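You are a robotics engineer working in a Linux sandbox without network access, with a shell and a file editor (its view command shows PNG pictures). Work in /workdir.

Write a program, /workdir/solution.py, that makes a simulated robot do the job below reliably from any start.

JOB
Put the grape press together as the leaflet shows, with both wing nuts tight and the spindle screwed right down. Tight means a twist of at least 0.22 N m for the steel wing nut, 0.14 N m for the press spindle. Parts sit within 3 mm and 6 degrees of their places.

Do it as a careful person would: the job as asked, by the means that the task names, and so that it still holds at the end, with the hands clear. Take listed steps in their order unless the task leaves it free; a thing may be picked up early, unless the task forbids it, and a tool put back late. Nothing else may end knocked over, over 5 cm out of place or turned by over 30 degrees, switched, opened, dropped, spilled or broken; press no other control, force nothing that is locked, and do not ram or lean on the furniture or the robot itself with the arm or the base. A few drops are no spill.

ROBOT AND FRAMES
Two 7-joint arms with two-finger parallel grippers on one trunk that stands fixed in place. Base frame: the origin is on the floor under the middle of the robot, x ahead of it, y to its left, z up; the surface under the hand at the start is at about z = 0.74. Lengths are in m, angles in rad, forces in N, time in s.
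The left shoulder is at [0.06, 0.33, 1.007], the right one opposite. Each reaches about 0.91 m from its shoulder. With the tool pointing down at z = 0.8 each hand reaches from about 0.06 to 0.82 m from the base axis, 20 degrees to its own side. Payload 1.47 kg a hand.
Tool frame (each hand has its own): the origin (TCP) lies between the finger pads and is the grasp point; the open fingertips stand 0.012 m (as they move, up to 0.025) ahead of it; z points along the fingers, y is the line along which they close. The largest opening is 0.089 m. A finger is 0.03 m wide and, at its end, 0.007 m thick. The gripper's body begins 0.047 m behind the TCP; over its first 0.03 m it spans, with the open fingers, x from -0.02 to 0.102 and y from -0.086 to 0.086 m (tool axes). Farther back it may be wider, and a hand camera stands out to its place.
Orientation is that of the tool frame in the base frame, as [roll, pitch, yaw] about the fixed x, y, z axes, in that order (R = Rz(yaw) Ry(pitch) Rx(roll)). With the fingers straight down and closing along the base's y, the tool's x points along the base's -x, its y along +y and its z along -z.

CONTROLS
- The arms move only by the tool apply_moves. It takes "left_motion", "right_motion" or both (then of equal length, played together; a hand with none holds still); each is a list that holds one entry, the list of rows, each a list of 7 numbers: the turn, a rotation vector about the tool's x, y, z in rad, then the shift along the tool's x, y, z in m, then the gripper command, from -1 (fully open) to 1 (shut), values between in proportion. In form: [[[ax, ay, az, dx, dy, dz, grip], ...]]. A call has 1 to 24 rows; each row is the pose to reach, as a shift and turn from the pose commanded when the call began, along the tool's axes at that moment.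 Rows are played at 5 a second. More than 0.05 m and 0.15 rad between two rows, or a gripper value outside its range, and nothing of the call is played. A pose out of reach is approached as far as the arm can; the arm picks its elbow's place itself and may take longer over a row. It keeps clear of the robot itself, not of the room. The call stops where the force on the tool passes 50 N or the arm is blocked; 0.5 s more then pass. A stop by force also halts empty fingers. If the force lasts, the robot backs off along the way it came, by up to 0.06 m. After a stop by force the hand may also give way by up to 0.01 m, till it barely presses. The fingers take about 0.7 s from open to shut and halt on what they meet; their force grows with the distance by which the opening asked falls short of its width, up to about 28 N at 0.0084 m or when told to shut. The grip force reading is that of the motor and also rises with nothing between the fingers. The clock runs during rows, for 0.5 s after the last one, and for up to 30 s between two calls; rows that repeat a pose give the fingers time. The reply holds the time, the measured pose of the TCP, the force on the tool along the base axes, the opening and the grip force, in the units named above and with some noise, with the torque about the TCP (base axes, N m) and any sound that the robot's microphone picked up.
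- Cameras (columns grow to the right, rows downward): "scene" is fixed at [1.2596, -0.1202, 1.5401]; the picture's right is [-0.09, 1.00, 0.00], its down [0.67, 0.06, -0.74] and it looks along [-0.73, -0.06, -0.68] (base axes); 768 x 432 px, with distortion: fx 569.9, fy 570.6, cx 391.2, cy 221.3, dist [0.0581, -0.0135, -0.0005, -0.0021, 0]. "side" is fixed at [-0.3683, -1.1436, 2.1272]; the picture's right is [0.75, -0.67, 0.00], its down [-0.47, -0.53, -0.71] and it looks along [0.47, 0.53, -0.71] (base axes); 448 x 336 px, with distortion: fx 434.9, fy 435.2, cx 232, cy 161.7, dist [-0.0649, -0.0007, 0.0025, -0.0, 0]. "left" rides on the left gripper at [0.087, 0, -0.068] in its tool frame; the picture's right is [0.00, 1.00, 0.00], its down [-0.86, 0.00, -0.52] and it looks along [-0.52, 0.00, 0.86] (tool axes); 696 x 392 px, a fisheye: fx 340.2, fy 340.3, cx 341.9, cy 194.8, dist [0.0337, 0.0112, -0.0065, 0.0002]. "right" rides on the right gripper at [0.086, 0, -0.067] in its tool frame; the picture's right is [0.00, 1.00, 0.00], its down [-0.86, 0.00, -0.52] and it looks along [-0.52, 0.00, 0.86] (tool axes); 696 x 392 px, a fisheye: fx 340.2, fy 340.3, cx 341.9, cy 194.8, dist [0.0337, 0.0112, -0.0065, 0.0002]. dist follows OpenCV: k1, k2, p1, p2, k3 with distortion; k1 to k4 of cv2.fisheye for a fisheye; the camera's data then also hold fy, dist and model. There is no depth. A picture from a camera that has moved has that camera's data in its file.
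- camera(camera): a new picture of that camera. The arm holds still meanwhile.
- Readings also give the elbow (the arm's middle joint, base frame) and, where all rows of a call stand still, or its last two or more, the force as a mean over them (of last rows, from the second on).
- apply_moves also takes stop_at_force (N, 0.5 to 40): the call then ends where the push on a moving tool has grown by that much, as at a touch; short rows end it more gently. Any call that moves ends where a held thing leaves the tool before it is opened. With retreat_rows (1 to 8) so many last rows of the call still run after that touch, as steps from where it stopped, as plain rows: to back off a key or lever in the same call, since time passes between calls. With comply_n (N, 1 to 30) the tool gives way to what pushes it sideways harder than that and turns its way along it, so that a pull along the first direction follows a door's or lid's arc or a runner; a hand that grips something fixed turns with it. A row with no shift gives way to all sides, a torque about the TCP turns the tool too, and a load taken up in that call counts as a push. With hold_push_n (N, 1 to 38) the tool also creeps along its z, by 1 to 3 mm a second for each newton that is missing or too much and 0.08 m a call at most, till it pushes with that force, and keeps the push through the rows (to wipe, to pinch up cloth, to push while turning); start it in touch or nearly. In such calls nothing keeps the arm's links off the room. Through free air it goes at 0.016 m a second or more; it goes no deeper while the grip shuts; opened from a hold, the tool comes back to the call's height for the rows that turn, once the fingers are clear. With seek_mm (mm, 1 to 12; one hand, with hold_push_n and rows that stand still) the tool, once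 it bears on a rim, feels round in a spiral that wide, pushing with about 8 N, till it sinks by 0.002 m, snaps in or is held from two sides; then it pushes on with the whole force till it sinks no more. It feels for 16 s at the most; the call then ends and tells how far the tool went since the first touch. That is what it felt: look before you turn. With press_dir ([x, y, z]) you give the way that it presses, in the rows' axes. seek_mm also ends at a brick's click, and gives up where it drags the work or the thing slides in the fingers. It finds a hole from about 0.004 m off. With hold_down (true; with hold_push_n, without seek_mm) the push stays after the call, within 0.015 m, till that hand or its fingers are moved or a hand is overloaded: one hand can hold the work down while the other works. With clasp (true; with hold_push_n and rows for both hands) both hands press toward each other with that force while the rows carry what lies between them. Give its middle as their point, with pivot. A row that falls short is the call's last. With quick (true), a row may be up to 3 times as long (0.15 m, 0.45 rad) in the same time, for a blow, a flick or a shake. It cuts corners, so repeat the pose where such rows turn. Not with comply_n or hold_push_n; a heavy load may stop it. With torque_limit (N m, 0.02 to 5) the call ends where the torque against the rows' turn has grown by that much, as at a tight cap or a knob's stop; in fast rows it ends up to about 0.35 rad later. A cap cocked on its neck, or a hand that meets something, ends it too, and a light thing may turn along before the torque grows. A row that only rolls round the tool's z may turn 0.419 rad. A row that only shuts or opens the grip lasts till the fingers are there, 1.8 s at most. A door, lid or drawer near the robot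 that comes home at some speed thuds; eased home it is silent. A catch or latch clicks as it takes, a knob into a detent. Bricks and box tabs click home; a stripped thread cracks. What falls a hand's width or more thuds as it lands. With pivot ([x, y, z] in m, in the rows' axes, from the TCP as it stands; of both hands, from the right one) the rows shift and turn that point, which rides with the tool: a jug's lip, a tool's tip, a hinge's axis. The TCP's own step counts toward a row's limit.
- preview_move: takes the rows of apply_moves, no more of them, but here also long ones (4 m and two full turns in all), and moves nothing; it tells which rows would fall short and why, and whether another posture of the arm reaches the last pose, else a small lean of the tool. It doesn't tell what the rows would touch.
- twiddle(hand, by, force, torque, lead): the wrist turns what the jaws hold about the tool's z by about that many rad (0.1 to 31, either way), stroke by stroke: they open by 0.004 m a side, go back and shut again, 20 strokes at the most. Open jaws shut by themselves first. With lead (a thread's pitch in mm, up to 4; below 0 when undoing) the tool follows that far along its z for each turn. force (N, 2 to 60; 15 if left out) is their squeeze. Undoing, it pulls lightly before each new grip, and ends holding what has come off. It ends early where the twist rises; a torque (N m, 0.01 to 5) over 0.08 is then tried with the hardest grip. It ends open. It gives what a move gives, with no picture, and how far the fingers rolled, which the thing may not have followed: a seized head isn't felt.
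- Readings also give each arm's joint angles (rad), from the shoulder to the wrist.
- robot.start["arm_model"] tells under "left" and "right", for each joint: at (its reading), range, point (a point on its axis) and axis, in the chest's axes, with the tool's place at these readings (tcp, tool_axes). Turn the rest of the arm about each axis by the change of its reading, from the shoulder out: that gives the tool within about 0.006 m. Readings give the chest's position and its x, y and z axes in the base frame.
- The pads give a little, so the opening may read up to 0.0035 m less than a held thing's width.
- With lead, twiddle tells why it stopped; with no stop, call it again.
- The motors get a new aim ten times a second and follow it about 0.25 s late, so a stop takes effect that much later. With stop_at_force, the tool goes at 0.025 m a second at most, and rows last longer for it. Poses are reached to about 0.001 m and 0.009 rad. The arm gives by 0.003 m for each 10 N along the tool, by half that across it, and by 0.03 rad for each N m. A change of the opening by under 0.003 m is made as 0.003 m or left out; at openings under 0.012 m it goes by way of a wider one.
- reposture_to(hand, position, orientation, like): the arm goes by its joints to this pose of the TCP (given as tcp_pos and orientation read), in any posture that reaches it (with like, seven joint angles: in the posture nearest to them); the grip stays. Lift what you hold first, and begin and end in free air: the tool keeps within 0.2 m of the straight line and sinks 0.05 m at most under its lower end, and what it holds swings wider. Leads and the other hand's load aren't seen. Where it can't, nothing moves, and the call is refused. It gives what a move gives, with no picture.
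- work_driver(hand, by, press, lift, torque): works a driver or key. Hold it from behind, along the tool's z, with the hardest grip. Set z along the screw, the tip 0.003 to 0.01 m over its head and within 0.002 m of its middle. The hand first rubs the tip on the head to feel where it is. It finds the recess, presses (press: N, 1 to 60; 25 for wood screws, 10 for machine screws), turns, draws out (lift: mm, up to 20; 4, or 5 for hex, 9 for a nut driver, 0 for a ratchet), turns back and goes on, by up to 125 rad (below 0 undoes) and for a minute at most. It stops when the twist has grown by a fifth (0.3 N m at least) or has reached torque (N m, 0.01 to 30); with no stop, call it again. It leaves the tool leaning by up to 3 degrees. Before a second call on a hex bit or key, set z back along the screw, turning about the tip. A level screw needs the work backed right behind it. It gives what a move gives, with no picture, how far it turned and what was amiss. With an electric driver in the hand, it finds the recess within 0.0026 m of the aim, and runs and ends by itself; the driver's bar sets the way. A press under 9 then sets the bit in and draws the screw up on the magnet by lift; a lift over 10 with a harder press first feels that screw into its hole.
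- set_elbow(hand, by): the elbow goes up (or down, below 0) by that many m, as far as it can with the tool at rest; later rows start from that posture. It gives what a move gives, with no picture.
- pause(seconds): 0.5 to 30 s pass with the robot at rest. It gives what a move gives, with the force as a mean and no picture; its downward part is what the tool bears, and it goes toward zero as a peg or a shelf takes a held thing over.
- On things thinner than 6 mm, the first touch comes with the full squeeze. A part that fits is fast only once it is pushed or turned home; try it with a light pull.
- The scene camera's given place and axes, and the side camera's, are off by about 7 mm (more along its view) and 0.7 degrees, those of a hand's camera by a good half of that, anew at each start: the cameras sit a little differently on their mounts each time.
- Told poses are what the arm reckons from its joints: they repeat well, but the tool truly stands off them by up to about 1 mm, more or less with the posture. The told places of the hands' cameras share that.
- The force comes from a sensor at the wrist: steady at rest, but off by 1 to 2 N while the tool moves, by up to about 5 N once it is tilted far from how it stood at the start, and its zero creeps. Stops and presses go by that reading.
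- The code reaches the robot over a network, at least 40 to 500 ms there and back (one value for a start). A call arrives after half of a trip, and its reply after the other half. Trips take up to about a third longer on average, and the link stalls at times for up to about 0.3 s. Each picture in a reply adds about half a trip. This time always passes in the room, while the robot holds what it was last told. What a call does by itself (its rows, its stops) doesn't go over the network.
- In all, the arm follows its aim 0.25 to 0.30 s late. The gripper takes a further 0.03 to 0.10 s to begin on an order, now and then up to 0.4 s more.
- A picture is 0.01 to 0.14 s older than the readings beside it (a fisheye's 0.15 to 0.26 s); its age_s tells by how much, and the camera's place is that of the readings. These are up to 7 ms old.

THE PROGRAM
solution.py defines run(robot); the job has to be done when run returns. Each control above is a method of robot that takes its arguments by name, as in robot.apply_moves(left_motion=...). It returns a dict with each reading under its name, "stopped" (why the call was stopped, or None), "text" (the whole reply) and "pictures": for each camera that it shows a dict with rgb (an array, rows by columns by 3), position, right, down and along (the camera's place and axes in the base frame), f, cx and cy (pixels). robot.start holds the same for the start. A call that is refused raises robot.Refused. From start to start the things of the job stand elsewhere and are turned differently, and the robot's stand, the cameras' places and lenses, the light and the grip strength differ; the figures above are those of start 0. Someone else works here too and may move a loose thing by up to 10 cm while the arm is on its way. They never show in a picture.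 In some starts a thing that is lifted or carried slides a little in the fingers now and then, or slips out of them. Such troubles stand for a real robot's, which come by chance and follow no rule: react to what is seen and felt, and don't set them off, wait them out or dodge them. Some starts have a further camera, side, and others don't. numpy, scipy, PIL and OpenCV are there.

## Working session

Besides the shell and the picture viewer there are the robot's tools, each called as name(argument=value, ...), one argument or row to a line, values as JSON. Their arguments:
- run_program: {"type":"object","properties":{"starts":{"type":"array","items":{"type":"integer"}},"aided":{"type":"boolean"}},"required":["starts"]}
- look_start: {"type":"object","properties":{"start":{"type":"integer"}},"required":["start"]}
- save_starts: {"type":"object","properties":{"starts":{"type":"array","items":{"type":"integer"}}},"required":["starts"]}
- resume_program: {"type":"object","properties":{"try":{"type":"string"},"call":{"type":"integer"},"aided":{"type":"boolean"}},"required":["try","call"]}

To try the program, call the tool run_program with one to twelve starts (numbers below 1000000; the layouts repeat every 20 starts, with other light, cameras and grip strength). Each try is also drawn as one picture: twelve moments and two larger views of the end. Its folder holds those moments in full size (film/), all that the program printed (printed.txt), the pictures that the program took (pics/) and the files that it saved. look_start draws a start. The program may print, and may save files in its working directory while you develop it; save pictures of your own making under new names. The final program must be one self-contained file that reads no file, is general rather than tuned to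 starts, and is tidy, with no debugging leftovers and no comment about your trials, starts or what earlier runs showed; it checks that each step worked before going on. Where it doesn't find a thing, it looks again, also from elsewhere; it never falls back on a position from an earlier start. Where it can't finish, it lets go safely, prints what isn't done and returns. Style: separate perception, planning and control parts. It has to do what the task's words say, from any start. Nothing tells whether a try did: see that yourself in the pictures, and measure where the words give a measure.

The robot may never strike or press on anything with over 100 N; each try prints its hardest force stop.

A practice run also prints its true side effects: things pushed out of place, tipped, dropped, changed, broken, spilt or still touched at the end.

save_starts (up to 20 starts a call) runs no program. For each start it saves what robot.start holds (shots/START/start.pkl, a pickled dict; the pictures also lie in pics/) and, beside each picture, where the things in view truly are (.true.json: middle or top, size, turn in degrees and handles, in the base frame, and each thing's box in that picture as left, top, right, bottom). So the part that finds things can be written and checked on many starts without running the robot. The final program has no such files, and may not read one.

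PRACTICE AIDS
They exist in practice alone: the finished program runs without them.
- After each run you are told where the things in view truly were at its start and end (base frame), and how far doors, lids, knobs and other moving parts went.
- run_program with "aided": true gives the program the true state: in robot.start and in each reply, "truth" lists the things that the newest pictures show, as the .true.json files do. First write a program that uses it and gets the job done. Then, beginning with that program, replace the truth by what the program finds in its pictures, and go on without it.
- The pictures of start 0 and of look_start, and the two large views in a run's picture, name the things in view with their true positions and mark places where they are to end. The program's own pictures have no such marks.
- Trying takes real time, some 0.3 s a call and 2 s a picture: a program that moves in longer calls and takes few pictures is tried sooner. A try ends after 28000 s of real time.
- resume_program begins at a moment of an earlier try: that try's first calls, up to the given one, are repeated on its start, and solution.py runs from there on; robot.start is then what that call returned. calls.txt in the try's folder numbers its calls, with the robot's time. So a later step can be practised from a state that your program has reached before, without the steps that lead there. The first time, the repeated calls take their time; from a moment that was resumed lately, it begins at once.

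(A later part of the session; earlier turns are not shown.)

View /workdir/runs/039_start242/film.png

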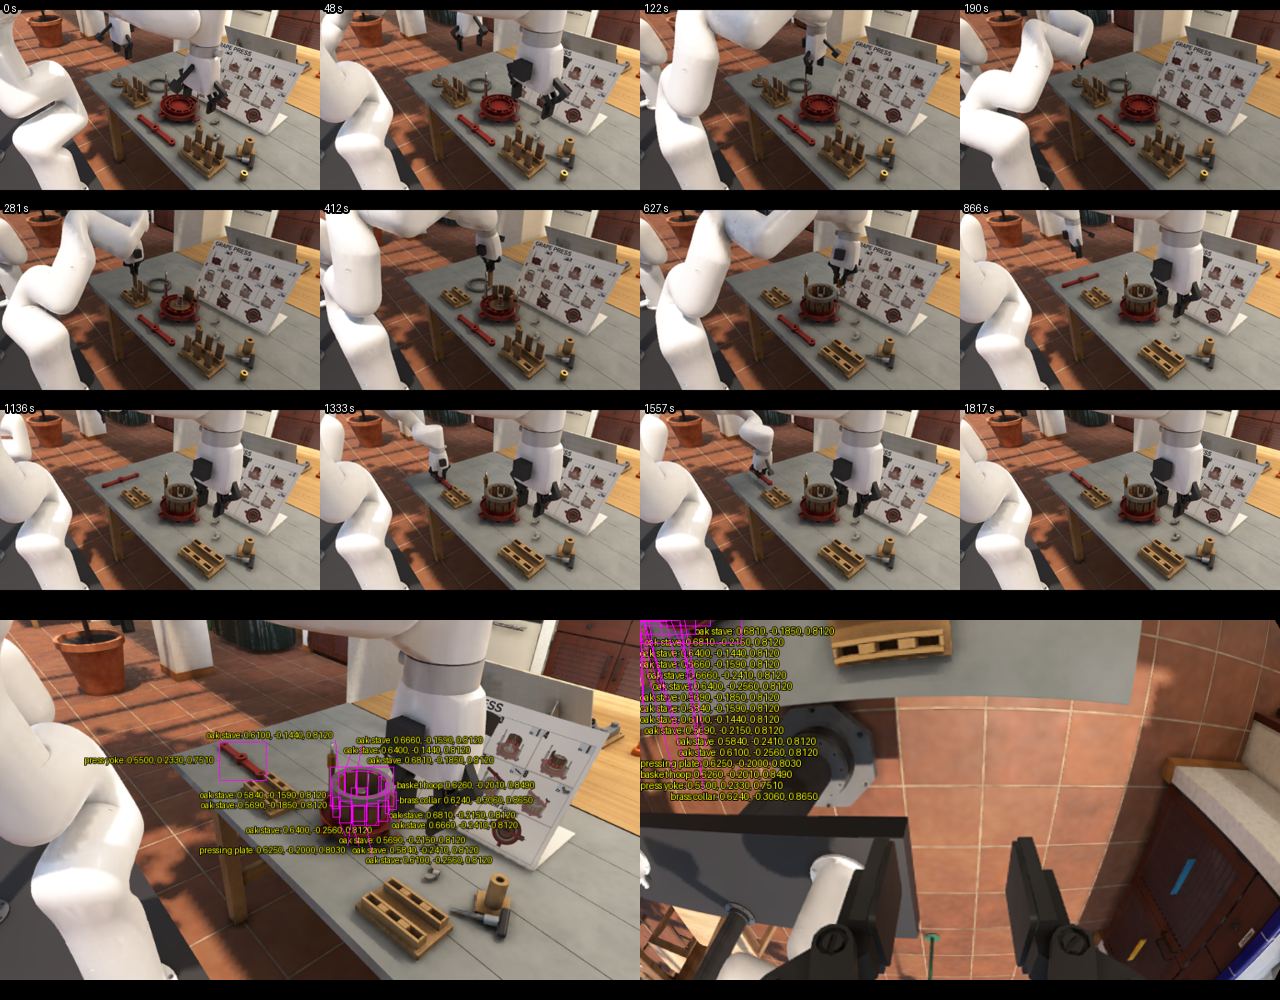

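```bash
cd /workdir; ls -la src; cat build.py
```

```text
total 152
drwxr-xr-x 2 agent agent  4096 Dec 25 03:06 .
drwxr-xr-x 9 agent agent  4096 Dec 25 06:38 ..
-rw-r--r-- 1 agent agent   412 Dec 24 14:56 p0_head.py
-rw-r--r-- 1 agent agent 10308 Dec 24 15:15 p1_geometry.py
-rw-r--r-- 1 agent agent 18175 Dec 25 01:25 p2_models.py
-rw-r--r-- 1 agent agent  7334 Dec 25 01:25 p3a_views.py
-rw-r--r-- 1 agent agent  9440 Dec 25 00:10 p3b_search.py
-rw-r--r-- 1 agent agent  5191 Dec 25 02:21 p3c_scene.py
-rw-r--r-- 1 agent agent 15334 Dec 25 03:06 p3d_finder.py
-rw-r--r-- 1 agent agent  4761 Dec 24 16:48 p4a_kinematics.py
-rw-r--r-- 1 agent agent 23591 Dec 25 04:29 p4b_planner.py
-rw-r--r-- 1 agent agent  4017 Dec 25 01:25 p5a_arm.py
-rw-r--r-- 1 agent agent 16376 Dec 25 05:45 p5b_handling.py
-rw-r--r-- 1 agent agent 10457 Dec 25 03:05 p6_job.py
"""build.py: final; build.py dev [run:call] [files...]: dev build"""
import glob,sys,pickle,re
s=''.join(open(f).read() for f in sorted(glob.glob('src/p*.py')))
args=sys.argv[1:]
if args:
    args.pop(0); s+=open('devtail.py').read()
    if args and ':' in args[0]:
        run,call=args.pop(0).split(':'); f=open(glob.glob(f'runs/{run}*/states.pkl')[0],'rb'); st=[]
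        while True:
            try: st.append(pickle.load(f))
            except EOFError: break
        print('states at',[x['call'] for x in st]); x=st[-1] if call=='' else [x for x in st if x['call']==int(call)][-1]
        print('resume at call',x['call']); s+='STATE = %r\n'%x
    s+='\n'+''.join(open(f).read() for f in args)
else:
    s=s.replace('restore(job) if STATE else job.survey()','job.survey()')
    s=''.join(l for l in s.splitlines(True) if not re.match(r'\s*(note\(|(if not troubled: )?snapshot\(|robot = Logged)',l))
open('solution.py','w').write(s); print(len(s.splitlines()),'lines')
```

```bash
cd /workdir && cat src/p6_job.py src/p5b_handling.py
```

```text
# ======================================================================================================================
# The job
# ======================================================================================================================

ATTEMPTS = 30               # moves and recoveries that one part may take
SWEEP_OFFSETS = np.array([(0, 0, 0), (0.1, 0.1, 0), (-0.1, -0.1, 0)])


class Job:
    """Finds the parts and fits them, step by step."""

    def __init__(self, robot):
        self.scene, self.steps = Scene(), leaflet_steps()
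        self.troubles = Trouble, robot.Refused, ArithmeticError, LookupError, ValueError, cv2.error
        self.hands = Hands([Arm(robot, side) for side in ("left", "right")], self.scene)
        self.planner = self.hands.planner
        self.thing, self.offsets = None, itertools.cycle(SWEEP_OFFSETS)

    def survey(self):
        """Finds all things, looking again from elsewhere for those that do not show, and sets the cameras' mounts."""
        scene, hands, views, missing = self.scene, self.hands, [], INVENTORY
        hands.make_ready()
        for offset in SWEEP_OFFSETS:
            sweep = hands.sweep(offset)
            views = views[-len(sweep):] + sweep
            if scene.of(BASE) or find_base(scene, views):
                missing = take_stock(scene, views, missing)
            if not missing:
                break
        if not scene.of(BASE):
            raise Trouble("the base is not to be seen")
        for arm in hands.arms[::-1]:
            views += hands.look_around(scene.base.frame[:3, 3] + Z * POCKET_MOUTH, arm)
        calibrate_each(scene, views)
        note("base", scene.base.frame[:3, 3], "%.4f" % yaw_of(scene.base.frame), [arm.mount.error for arm in hands.arms], "t", hands.arm.reply["time"])

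    def due(self):
        """The open seats of the first step that is not finished."""
        return next(filter(None, ([seat for seat in step if not seat.done] for step in self.steps)), [])

    def assemble(self):
        while self.due():
            self.fill(self.planner.hardest(self.due()))

    def fill(self, seat):
        """Works on a seat till its part sits there, tight if it has a thread; or till parts that made room are to go back first."""
        troubled = False
        while not seat.done and (troubled or seat in self.due() or self.scene.strays(seat.kind)):
            seat.attempts += 1
            if seat.attempts > ATTEMPTS:
                raise Trouble("the %s could not be fitted" % seat.kind.name)
            try:
                if troubled:
                    troubled = self.recover(seat)
                elif seat.thing:
                    self.screw(seat)
                else:
                    self.advance(seat)
            except self.troubles as trouble:
                note("TROUBLE", trouble, "call", self.hands.arm.robot.n, "" if isinstance(trouble, Trouble) else __import__("traceback").format_exc())
                print("Trouble:", trouble)
                troubled = True
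            if not troubled: snapshot(self)

    def advance(self, seat):
        """Makes the next move that brings a part to the seat. One that has fallen into the press comes first."""
        hands, things = self.hands, self.scene.strays(seat.kind) or self.scene.loose(seat.kind)
        if not things:
            return self.search(seat)
        move = self.planner.next_move(things, seat) if seat in self.due() else None
        doubtful = [thing for thing in ([move.thing] if move else things) if not thing.seen_close and (seat.thread or not move)]
        if doubtful:
            self.thing = doubtful[0]
            return self.locate(seat)
        if not move:
            return self.loosen(seat, things)
        self.thing = move.thing
        hands.take(move)
        if not move.final:
            return hands.set_down(move.goal)
        seat.started = seat.tight = False
        hands.insert(move.goal, seat)
        self.check_seated(seat)

    def loosen(self, seat, things):
        """Brings one of some parts into the open, where none of the usual grips can take them to the seat.

        For one that has fallen into the basket, the nearest stave may have to come out first.
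        """
        planner, hands, self.thing = self.planner, self.hands, things[0]
        takers = [arm for arm, _ in planner.arrivals(things, seat)]
        if self.scene.strays(seat.kind):
            basket = [thing for thing in self.scene.of(STAVE) if thing.fitted]
            basket.sort(key=lambda thing: np.linalg.norm(thing.middle - self.thing.middle))
            move = planner.removal(things) or planner.pluck(things, takers or hands.arms) or planner.removal(basket)
        elif takers:
            move = planner.pluck(things, takers)
        else:
            raise Trouble("no hand gets to the place of the " + seat.kind.name)
        move = move or planner.drag(things)
        if not move:
            planner.spent.clear()
            raise Trouble("no grip reaches the " + seat.kind.name)
        self.thing = move.thing
        (hands.drag if isinstance(move, Drag) else self.take_out)(move)
        self.thing = move.thing if move.thing in things else things[0]
        self.locate(seat)

    def take_out(self, move):
        """Draws a thing out from among others. If it was fitted, its seat is open again."""
        self.hands.grasp(move)
        for seat in itertools.chain(*self.steps):
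            if seat.thing is move.thing:
                seat.thing, seat.done, move.thing.fitted = None, False, False
        self.hands.draw_out(move.goal)

    def check_seated(self, seat):
        if not self.see_seated(seat, [self.hands.look()], SURE if seat.kind is YOKE else LIKELY):
            raise Trouble("the %s is not seen in its place" % seat.kind.name)

    def see_seated(self, seat, views, enough):
        """Enters the part as fitted if the views show it in the seat, or on its thread. Tells whether they do."""
        thing, place, thread = self.thing, self.scene.base.frame @ seat.place, seat.thread
        highest = thread.travel + 0.003 if thread else seat.drop + seat.mouth + 0.005
        rating, frame = Finder(self.scene.without(thing), views).on_axis(seat.kind, place, -0.002, highest, bool(thread))
        offset = inverse(place) @ frame
        note("    seated? %.2f" % rating, 1000 * offset[:3, 3], rotation_vector(offset))
        thing.fitted = rating > enough and seat.holds(offset, highest if thread else 0.0)
        if thing.fitted and thread:
            if not seat.thing:
                seat.reckon(offset[2, 3])
            thing.frame = place @ shift(z=seat.height) @ turn(Z, yaw_of(offset))
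            seat.done = seat.tight and (seat.height < 0.003 or seat.holds(offset))
        elif thing.fitted:
            thing.frame, seat.done = place, True
        seat.thing = thing if thing.fitted else None
        return thing.fitted

    def screw(self, seat):
        """Screws down the part that stands on the seat's thread, and sees that it is down."""
        hands, self.thing = self.hands, seat.thing
        for _ in range(3):
            before = seat.thing.frame
            hands.travel(hands.over(hands.wind_back(seat), HOVER))
            self.check_seated(seat)
            if seat.kind.distance(before, seat.thing.frame) < 0.003:
                break
        hands.screw(seat, hands.wind_back(seat))
        hands.move([hands.over(hands.arm.aim, rise) for rise in (CLEAR, HOVER, HOVER, HOVER)])
        self.check_seated(seat)
        if not seat.done:
            raise Trouble("the %s is not yet down and tight" % seat.kind.name)

    def recover(self, seat):
        """Frees the hand, and finds the part that it worked on anew."""
        self.hands.free()
        if self.thing in self.scene.things and (self.thing is seat.thing or not self.thing.fitted):
            self.locate(seat)

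    def locate(self, seat, again=True):
        """Finds the part at hand from close by; if it is not near where it was, it is lost and will be searched for."""
        scene, thing, place = self.scene, self.thing, self.scene.base.frame @ seat.place
        at_seat = thing.kind is seat.kind and apart(pose(thing.middle), place) < 0.05 + seat.kind.radius
        target = np.r_[thing.middle[:2], place[2, 3] if at_seat else TABLE + 0.02]
        views = self.hands.look_around(target)
        scene.things.remove(thing)
        follow_carriers(scene, views, target, scene.of(BASE) + scene.of(RACK))
        rating, frame = find_near(scene, views, thing)
        note("  located", thing.kind.name, "%.2f" % rating, frame[:3, 3], "up", frame[2, :3], "was", thing.frame[:3, 3], "t", self.hands.arm.reply["time"])
        scene.things.append(thing)
        thing.frame, thing.fitted, thing.seen_close, seat.thing = frame, False, True, None
        if at_seat and self.see_seated(seat, views, max(rating - 0.08, LIKELY)):
            return
        if again and FAINT < rating < SURE and apart(pose(thing.middle), pose(target)) > 0.07:
            self.locate(seat, False)
        elif rating < LIKELY:
            scene.things.remove(thing)
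            self.thing = None

    def search(self, seat):
        """Looks over the whole table for a part that is lost, from elsewhere each time."""
        for frame in find_lost(self.scene, self.hands.sweep(next(self.offsets)), seat.kind):
            self.thing = Thing(seat.kind, frame)
            self.scene.things.append(self.thing)
            self.locate(seat)
            if self.thing:
                return
        raise Trouble("the %s is not to be seen" % seat.kind.name)

    def finish(self):
        """Puts down what is held, takes the hands away and tells what is not done."""
        hands = self.hands
        for action in (hands.free, hands.park):
            try:
                action()
            except self.troubles as trouble:
                print("Trouble:", trouble)
        left = [seat.kind.name for seat in itertools.chain(*self.steps) if not seat.done]
        print("Not done: " + ", ".join("%d x %s" % (left.count(name), name) for name in dict.fromkeys(left)) if left
              else "The press is put together.")


def run(robot):
    robot = Logged(robot)
    job = Job(robot)
    try:
        restore(job) if STATE else job.survey()
        snapshot(job)
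        job.assemble()
    except job.troubles as trouble:
        print("Giving up:", trouble)
    job.finish()


# ======================================================================================================================
# Control: looking, taking, carrying, setting down and screwing
# ======================================================================================================================

TOUCH = 5.0                 # the force at which a guarded move stops
CLEAR = 0.028               # how far the hand rises to come clear of a grip
STROKE_END = 1.25           # the wrist's roll at which a screwing stroke ends
ALOFT = TABLE + 0.34        # the tool's height at which the arm may go by its joints


class Hands:
    """Both arms, one at work at a time. Its load is not in the scene, and has its pose in the tool's frame."""

    def __init__(self, arms, scene):
        self.arms, self.scene, self.planner = arms, scene, Planner(arms, scene)
        self.arm, self.load, self.grip = arms[0], None, None

    @staticmethod
    def parking(arm):
        return facing((0.4, math.copysign(0.55, arm.kinematics.shoulder[1]), ALOFT), math.pi)

    def make_ready(self):
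        for arm in self.arms:
            arm.reposture(self.parking(arm))

    def park(self):
        """Takes the hand up and aside, and sets the arm into its plain posture."""
        arm = self.arm
        if arm.tool[2, 3] < ALOFT - 0.01:
            aloft = arm.kinematics.drawn_in(facing((*arm.tool[:2, 3], ALOFT), heading_of(arm.tool)))
            if not self.move(self.planner.way(arm, aloft, self.load)) and arm.tool[2, 3] < ALOFT - 0.08:
                raise Trouble("the %s arm does not come up" % arm.side)
        arm.reposture(self.parking(arm))

    def use(self, arm):
        if arm is not self.arm:
            self.park()
        self.arm = arm

    def over(self, tool, rise):
        return self.arm.kinematics.drawn_in(shift(z=rise) @ tool)

    def move(self, poses, **options):
        """Runs the tool through the poses, and notices a load that slips out. Tells whether it got to the end."""
        through = self.arm.play(poses, **options)
        if self.load and ("left the tool" in (self.arm.stopped or "") or self.arm.opening < 0.4 * self.grip.width):
            raise Trouble("the %s slipped out of the fingers" % self.unload().kind.name)
        return through

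    def travel(self, goal):
        """Goes to a pose over whatever is in the way; by way of the parking place if the arm has twisted itself."""
        arm = self.arm
        if arm.kinematics.cramped(arm.joints) or (abs(arm.joints[2]) > 1.1 and not self.load):
            note("    re-park", arm.side, arm.joints)
            self.park()
        if not self.move(self.planner.way(arm, goal, self.load) + [goal] * 2):
            raise Trouble("the %s arm did not get through" % arm.side)

    def free(self):
        """Puts down what the hand holds, and takes it up from wherever a move has left it."""
        arm = self.arm
        if self.load:
            spot = self.planner.parking_spot(arm, self.load.kind, self.grip)
            return self.let_go() if spot is None else self.set_down(spot)
        if arm.asked_opening == 0:
            arm.set_opening(max(arm.opening + 2 * GAP, 0.02))
        if arm.tool[2, 3] < TABLE + 0.25:
            arm.play(between(arm.aim, self.over(arm.aim, CLEAR)), stop_at_force=3 * TOUCH)

    def look(self):
        view = self.arm.look()
        view.screens += placed(self.load.kind.solids, view.tool @ self.load.frame) if self.load else []
        return view

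    def look_at(self, target, distance, heading, floor):
        self.travel(self.planner.viewpoint(self.arm, target, distance, heading, floor, self.load))
        return self.look()

    def look_around(self, target, arm=None):
        """Three views of a point from close by."""
        self.use(arm or self.arms[int(np.argmax(self.planner.slack(target)))])
        if not self.load:
            self.arm.asked_opening = FULL_OPENING
        ahead = self.arm.kinematics.bearing(target) + math.pi
        return [self.look_at(target, 0.24, ahead + swing, 0.12) for swing in (-2.1, 0, 2.1)]

    def sweep(self, offset):
        """Views of the whole table, from over the tallest thing on it."""
        views = []
        for arm, rows in zip(self.arms, ((0.42, 0.2, -0.02), (-0.54, -0.32, -0.1))):
            self.use(arm)
            arm.asked_opening, swing = FULL_OPENING, math.copysign(math.pi / 2, arm.kinematics.shoulder[1])
            for index, (heading, x) in enumerate(((math.pi + swing, 0.56), (math.pi, 0.62), (math.pi - swing, 0.56))):
                views += [self.look_at(np.array([x, y, TABLE]) + offset, 0.39, heading, 0.28) for y in rows[::(-1) ** index]]
        return views

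    def come_down(self, tool, slow):
        """Goes straight down to the pose, slowly for the last stretch. Gives how far above it a touch stopped the hand."""
        top = max(self.arm.aim[2, 3] - tool[2, 3] - 0.01, slow)
        rises = np.r_[np.arange(top, slow + 0.002, -0.01), np.linspace(slow, 0, 1 + math.ceil(slow / 0.0025)), 0]
        poses = [self.arm.aim] + [self.over(tool, rise) if rise > CLEAR else shift(z=rise) @ tool for rise in rises]
        self.move([step for start, end in zip(poses, poses[1:]) for step in between(start, end)], stop_at_force=TOUCH)
        return self.arm.tool[2, 3] - tool[2, 3]

    def pinch(self, tool, grip, name):
        """Comes down to a grip and shuts the fingers on it."""
        arm = self.arm
        gap = self.come_down(tool, 0.012)
        if gap < 0.003:
            if arm.stopped:
                self.move([shift(z=0.0015) @ arm.aim])
            arm.set_opening(0.0)
        note("    pinch gap %.4f width %.4f" % (gap, arm.opening), arm.force)
        if gap >= 0.003 or not grip.least < arm.opening < grip.width + 0.003:
            self.planner.spent.append(tool)
            raise Trouble("the fingers did not get hold of the " + name)

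    def grasp(self, move):
        """Looks at the thing from over it, and grips it."""
        thing, grip = move.thing, move.grip
        self.use(move.arm)
        self.arm.asked_opening = grip.opening
        self.travel(self.over(thing.frame @ move.turn @ grip.tool, HOVER))
        rating, frame = find_closely(self.scene, self.look(), thing)
        note("  take", thing.kind.name, self.arm.side, "grip", grip in thing.kind.grips and thing.kind.grips.index(grip), "cost %.1f rating %.2f" % (move.cost, rating), "moved", 1000 * (frame - thing.frame)[:3, 3], "t", self.arm.reply["time"], "j3 %.1f" % self.arm.joints[2], "call", self.arm.robot.n)
        if rating < FAINT:
            self.planner.spent.append(thing.frame @ move.turn @ grip.tool)
            raise Trouble("the %s is not where it was" % thing.kind.name)
        thing.frame = frame
        self.pinch(frame @ move.turn @ grip.tool, grip, thing.kind.name)
        self.scene.things.remove(thing)
        self.load, self.grip, thing.frame = thing, grip, inverse(grip.tool)

    def take(self, move):
        self.grasp(move)
        if self.load.kind is YOKE:
            self.unwedge()
        self.move([self.over(self.arm.aim, CLEAR)])

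    def unwedge(self):
        """Turns a yoke that hangs askew on the posts level about its upper end: lifted as it hangs, it would jam there."""
        start = self.arm.aim
        frame = start @ self.load.frame
        if lowest_point(YOKE, frame) > POST_SHOULDER:
            top = max(carry(frame, [POST_Y * X, -POST_Y * X]), key=lambda end: end[2])
            level = pose(top, turned(np.cross(frame[:3, 2], Z))) @ pose(-top)
            self.move(between(start, level @ start, 0.003), stop_at_force=3 * TOUCH)
            note("    unwedge", frame[2, :3], self.arm.force, self.arm.torque, self.arm.opening)

    def draw_out(self, goal):
        """Draws the load up out of its neighbours, gently since it may be caught there, and puts it down in the open."""
        start, name = self.arm.aim, self.load.kind.name
        rise = self.planner.obstacles().lift(start @ self.load.frame, self.load.kind.bounds[None], 0.015)
        if not self.move(between(start, self.over(start, max(rise, CLEAR)), 0.01), stop_at_force=2 * TOUCH):
            self.planner.spent += [start] * 2
            self.come_down(start, 0.01)
            self.let_go()
            raise Trouble("the %s is caught" % name)
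        self.set_down(goal)

    def unload(self):
        thing, self.load = self.load, None
        thing.frame = self.arm.tool @ thing.frame
        self.scene.things.append(thing)
        return thing

    def let_go(self, opening=0.0):
        """Opens the fingers at least so far and draws them back: along themselves, where they grip the thing from its side."""
        arm = self.arm
        self.unload()
        arm.set_opening(max(opening, self.grip.opening))
        away = [arm.aim @ shift(z=-0.04)] if self.grip.tool[2, 2] > -0.8 else [self.over(arm.aim, rise) for rise in (CLEAR / 2, HOVER)]
        self.move(away + away[-1:])

    def hold_over(self, goal, rise):
        self.travel(self.over(goal @ inverse(self.load.frame), rise))
        return self.see_load()

    def see_load(self):
        """Sees how the load sits in the fingers. Gives the view."""
        view = self.arm.look()
        support, frame = find_in_hand(view, self.load.kind, self.load.frame)
        note("    in hand %.2f" % support, 1000 * (frame - inverse(self.grip.tool))[:3, 3], rotation_vector(frame @ self.grip.tool))
        if support > 0.4:
            self.load.frame = frame
        view.screens += placed(self.load.kind.solids, view.tool @ self.load.frame)
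        return view

    def set_down(self, goal):
        """Puts the load on the table."""
        canted = goal @ self.grip.cant if goal[2, 2] > 0.9 else goal
        self.hold_over(canted, 0.03)
        self.come_down(shift(z=-0.0015) @ canted @ inverse(self.load.frame), 0.008)
        thing = self.load
        self.planner.spent.append(canted @ self.grip.tool)
        self.let_go()
        thing.frame, thing.seen_close = goal, thing.seen_close and not thing.kind.shiny

    def insert(self, goal, seat):
        """Puts the load into its seat, feeling for the opening where it catches."""
        arm, base = self.arm, self.scene.base
        place = inverse(base.frame) @ goal
        for enough in (0.65, 0.45, 0.45):
            view = self.hold_over(base.frame @ place, seat.rise)
            frame, support = self.scene.refine([base], [view], (0.002, 0.002, 0.0003, 0, 0, 0.005))[0]
            note("    base %.2f" % support, 1000 * (frame - base.frame)[:3, 3])
            if support < enough or apart(frame, base.frame) > 0.0035:
                follow_carriers(self.scene, self.look_around(base.middle, arm), base.middle, [base])
                continue
            self.scene.move(base, shift(z=TABLE - frame[2, 3]) @ frame)
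            tool = shift(z=-0.001) @ frame @ place @ inverse(self.load.frame)
            gap, seated = self.come_down(tool, seat.mouth + 0.004), np.clip(seat.mouth / 2, 0.004, 0.012)
            note("    lowered gap %.4f" % gap, arm.force)
            if seated < gap < seat.mouth + 0.005:
                self.move([arm.aim] * 2, hold_push_n=TOUCH, seek_mm=seat.seek_mm, press_dir=(-arm.aim[2, :3]).tolist())
                arm.aim, gap = arm.tool, arm.tool[2, 3] - tool[2, 3]
                if gap > 0.002:
                    gap = self.come_down(shift(z=-gap) @ arm.tool, min(gap, seat.mouth))
                note("    sought gap %.4f" % gap, arm.force)
            if gap <= seated:
                return self.let_go(seat.thread.opening if seat.thread else 0.0)
            self.move([self.over(arm.aim, 0.01)])
        raise Trouble("the %s does not go into its place" % self.load.kind.name)

    def drag(self, drag):
        """Draws a thing along under the shut fingertips."""
        self.use(drag.arm)
        arm, start = self.arm, drag.start
        arm.asked_opening = 0.0
        self.travel(self.over(start, HOVER))
        self.planner.spent.append(start)
        gap = self.come_down(shift(z=-0.004) @ start, 0.012)
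        note("  drag", drag.thing.kind.name, drag.way, "gap %.4f" % gap, arm.force)
        if arm.stopped and gap < 0.01:
            self.move(between(arm.aim, pose(drag.way) @ arm.aim, 0.005), hold_push_n=0.8 * TOUCH, press_dir=(-arm.aim[2, :3]).tolist())
            arm.aim, drag.thing.frame = arm.tool, pose(drag.way) @ drag.thing.frame
        self.move([self.over(arm.aim, rise) for rise in (0.003, CLEAR)])

    def wind_back(self, seat):
        """Readies the arm that is to screw the seat's part. Gives the tool's pose for its first stroke."""
        arm, tool = self.planner.winding(seat.thing.frame, seat.thread.grip)
        if tool is None:
            raise Trouble("no arm reaches the " + seat.kind.name)
        self.use(arm)
        arm.asked_opening = seat.thread.grip.opening
        return tool

    def screw(self, seat, tool):
        """Turns the seat's part down its thread, half a turn at a time, till it is tight or should long have been."""
        arm, thread = self.arm, seat.thread
        if self.come_down(tool, 0.012) > 0.004:
            raise Trouble("the fingers do not get down to the " + seat.kind.name)
        for _ in range(6 + math.ceil(2 * thread.travel / thread.pitch)):
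            force, torque = arm.force, arm.torque
            arm.set_opening(0.0)
            self.check_hold(seat)
            if not seat.started:
                tool = self.start_thread(seat, tool)
            angle = max(STROKE_END - arm.roll, 0.5)
            rows = math.ceil(angle / (0.4 if seat.height > 2 * thread.pitch else 0.14))
            pressed = tool @ shift(z=thread.pitch * angle / (2 * math.pi) + 0.0003)
            stroke = [pressed @ turn(Z, angle * row / rows) for row in range(rows + 1)]
            through = not seat.tight and self.move(stroke, torque_limit=0.1)
            note("    stroke h %.4f w %.4f" % (seat.height, arm.opening), arm.force - force, arm.torque - torque, "j7 %.2f" % arm.roll, through)
            twist = 0.0 if through else self.tighten(thread.twist, torque)
            seat.tight = twist >= thread.twist
            rolled = wrap(rotation_vector(inverse(tool) @ arm.aim)[2] - angle / 2) + angle / 2
            sink = min(thread.pitch * rolled / (2 * math.pi), seat.height)
            seat.height -= sink
            side = np.clip(0.00007 * (arm.force - force) * (1, 1, 0), -0.001, 0.001) if through and angle > 2 else np.zeros(3)
            arm.set_opening(thread.opening)
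            if seat.tight:
                print("The %s is tightened to %.2f N m." % (seat.kind.name, twist))
                return
            back = math.pi if arm.roll - math.pi > -2.2 else 0.0
            tool = pose(side - Z * sink) @ tool @ turn(Z, rolled - back)
            self.move(arm.aim @ turn(Z, -back * row / 8) for row in range(1, 9))
            arm.asked_opening = thread.grip.opening
            self.move([tool] * 2)
        seat.started = False

    def check_hold(self, seat):
        if abs(self.arm.opening - seat.thread.grip.width) > 0.003:
            raise Trouble("the fingers have no hold of the " + seat.kind.name)

    def start_thread(self, seat, tool):
        """Lifts a part that has slid past the start of its thread, and lowers it gently till it bears. Gives the tool's pose there."""
        self.move(between(tool, shift(z=seat.thread.travel + 0.006) @ tool, 0.001), stop_at_force=0.6 * TOUCH)
        gap = self.come_down(tool, max(self.arm.tool[2, 3] - tool[2, 3], 0.001))
        note("    start thread gap %.4f" % gap, self.arm.force)
        self.check_hold(seat)
        seat.started, seat.height = True, np.clip(gap, 0, seat.thread.travel)
        return shift(z=gap) @ tool

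    def tighten(self, wanted, zero):
        """Turns on in small steps till the wanted twist is reached, or the wrist has to wind back. Gives the twist."""
        arm = self.arm
        self.move([arm.aim] * 2)
        while True:
            twist = float((zero - arm.torque) @ arm.aim[:3, 2])
            note("      twist %.2f j7 %.2f w %.4f" % (twist, arm.roll, arm.opening))
            if twist >= wanted or arm.roll > STROKE_END + 0.9:
                return twist
            if not self.move([arm.aim @ turn(Z, np.clip((wanted - twist) / 2, 0.03, 0.1))] * 3):
                raise Trouble("the wrist does not turn on")
```

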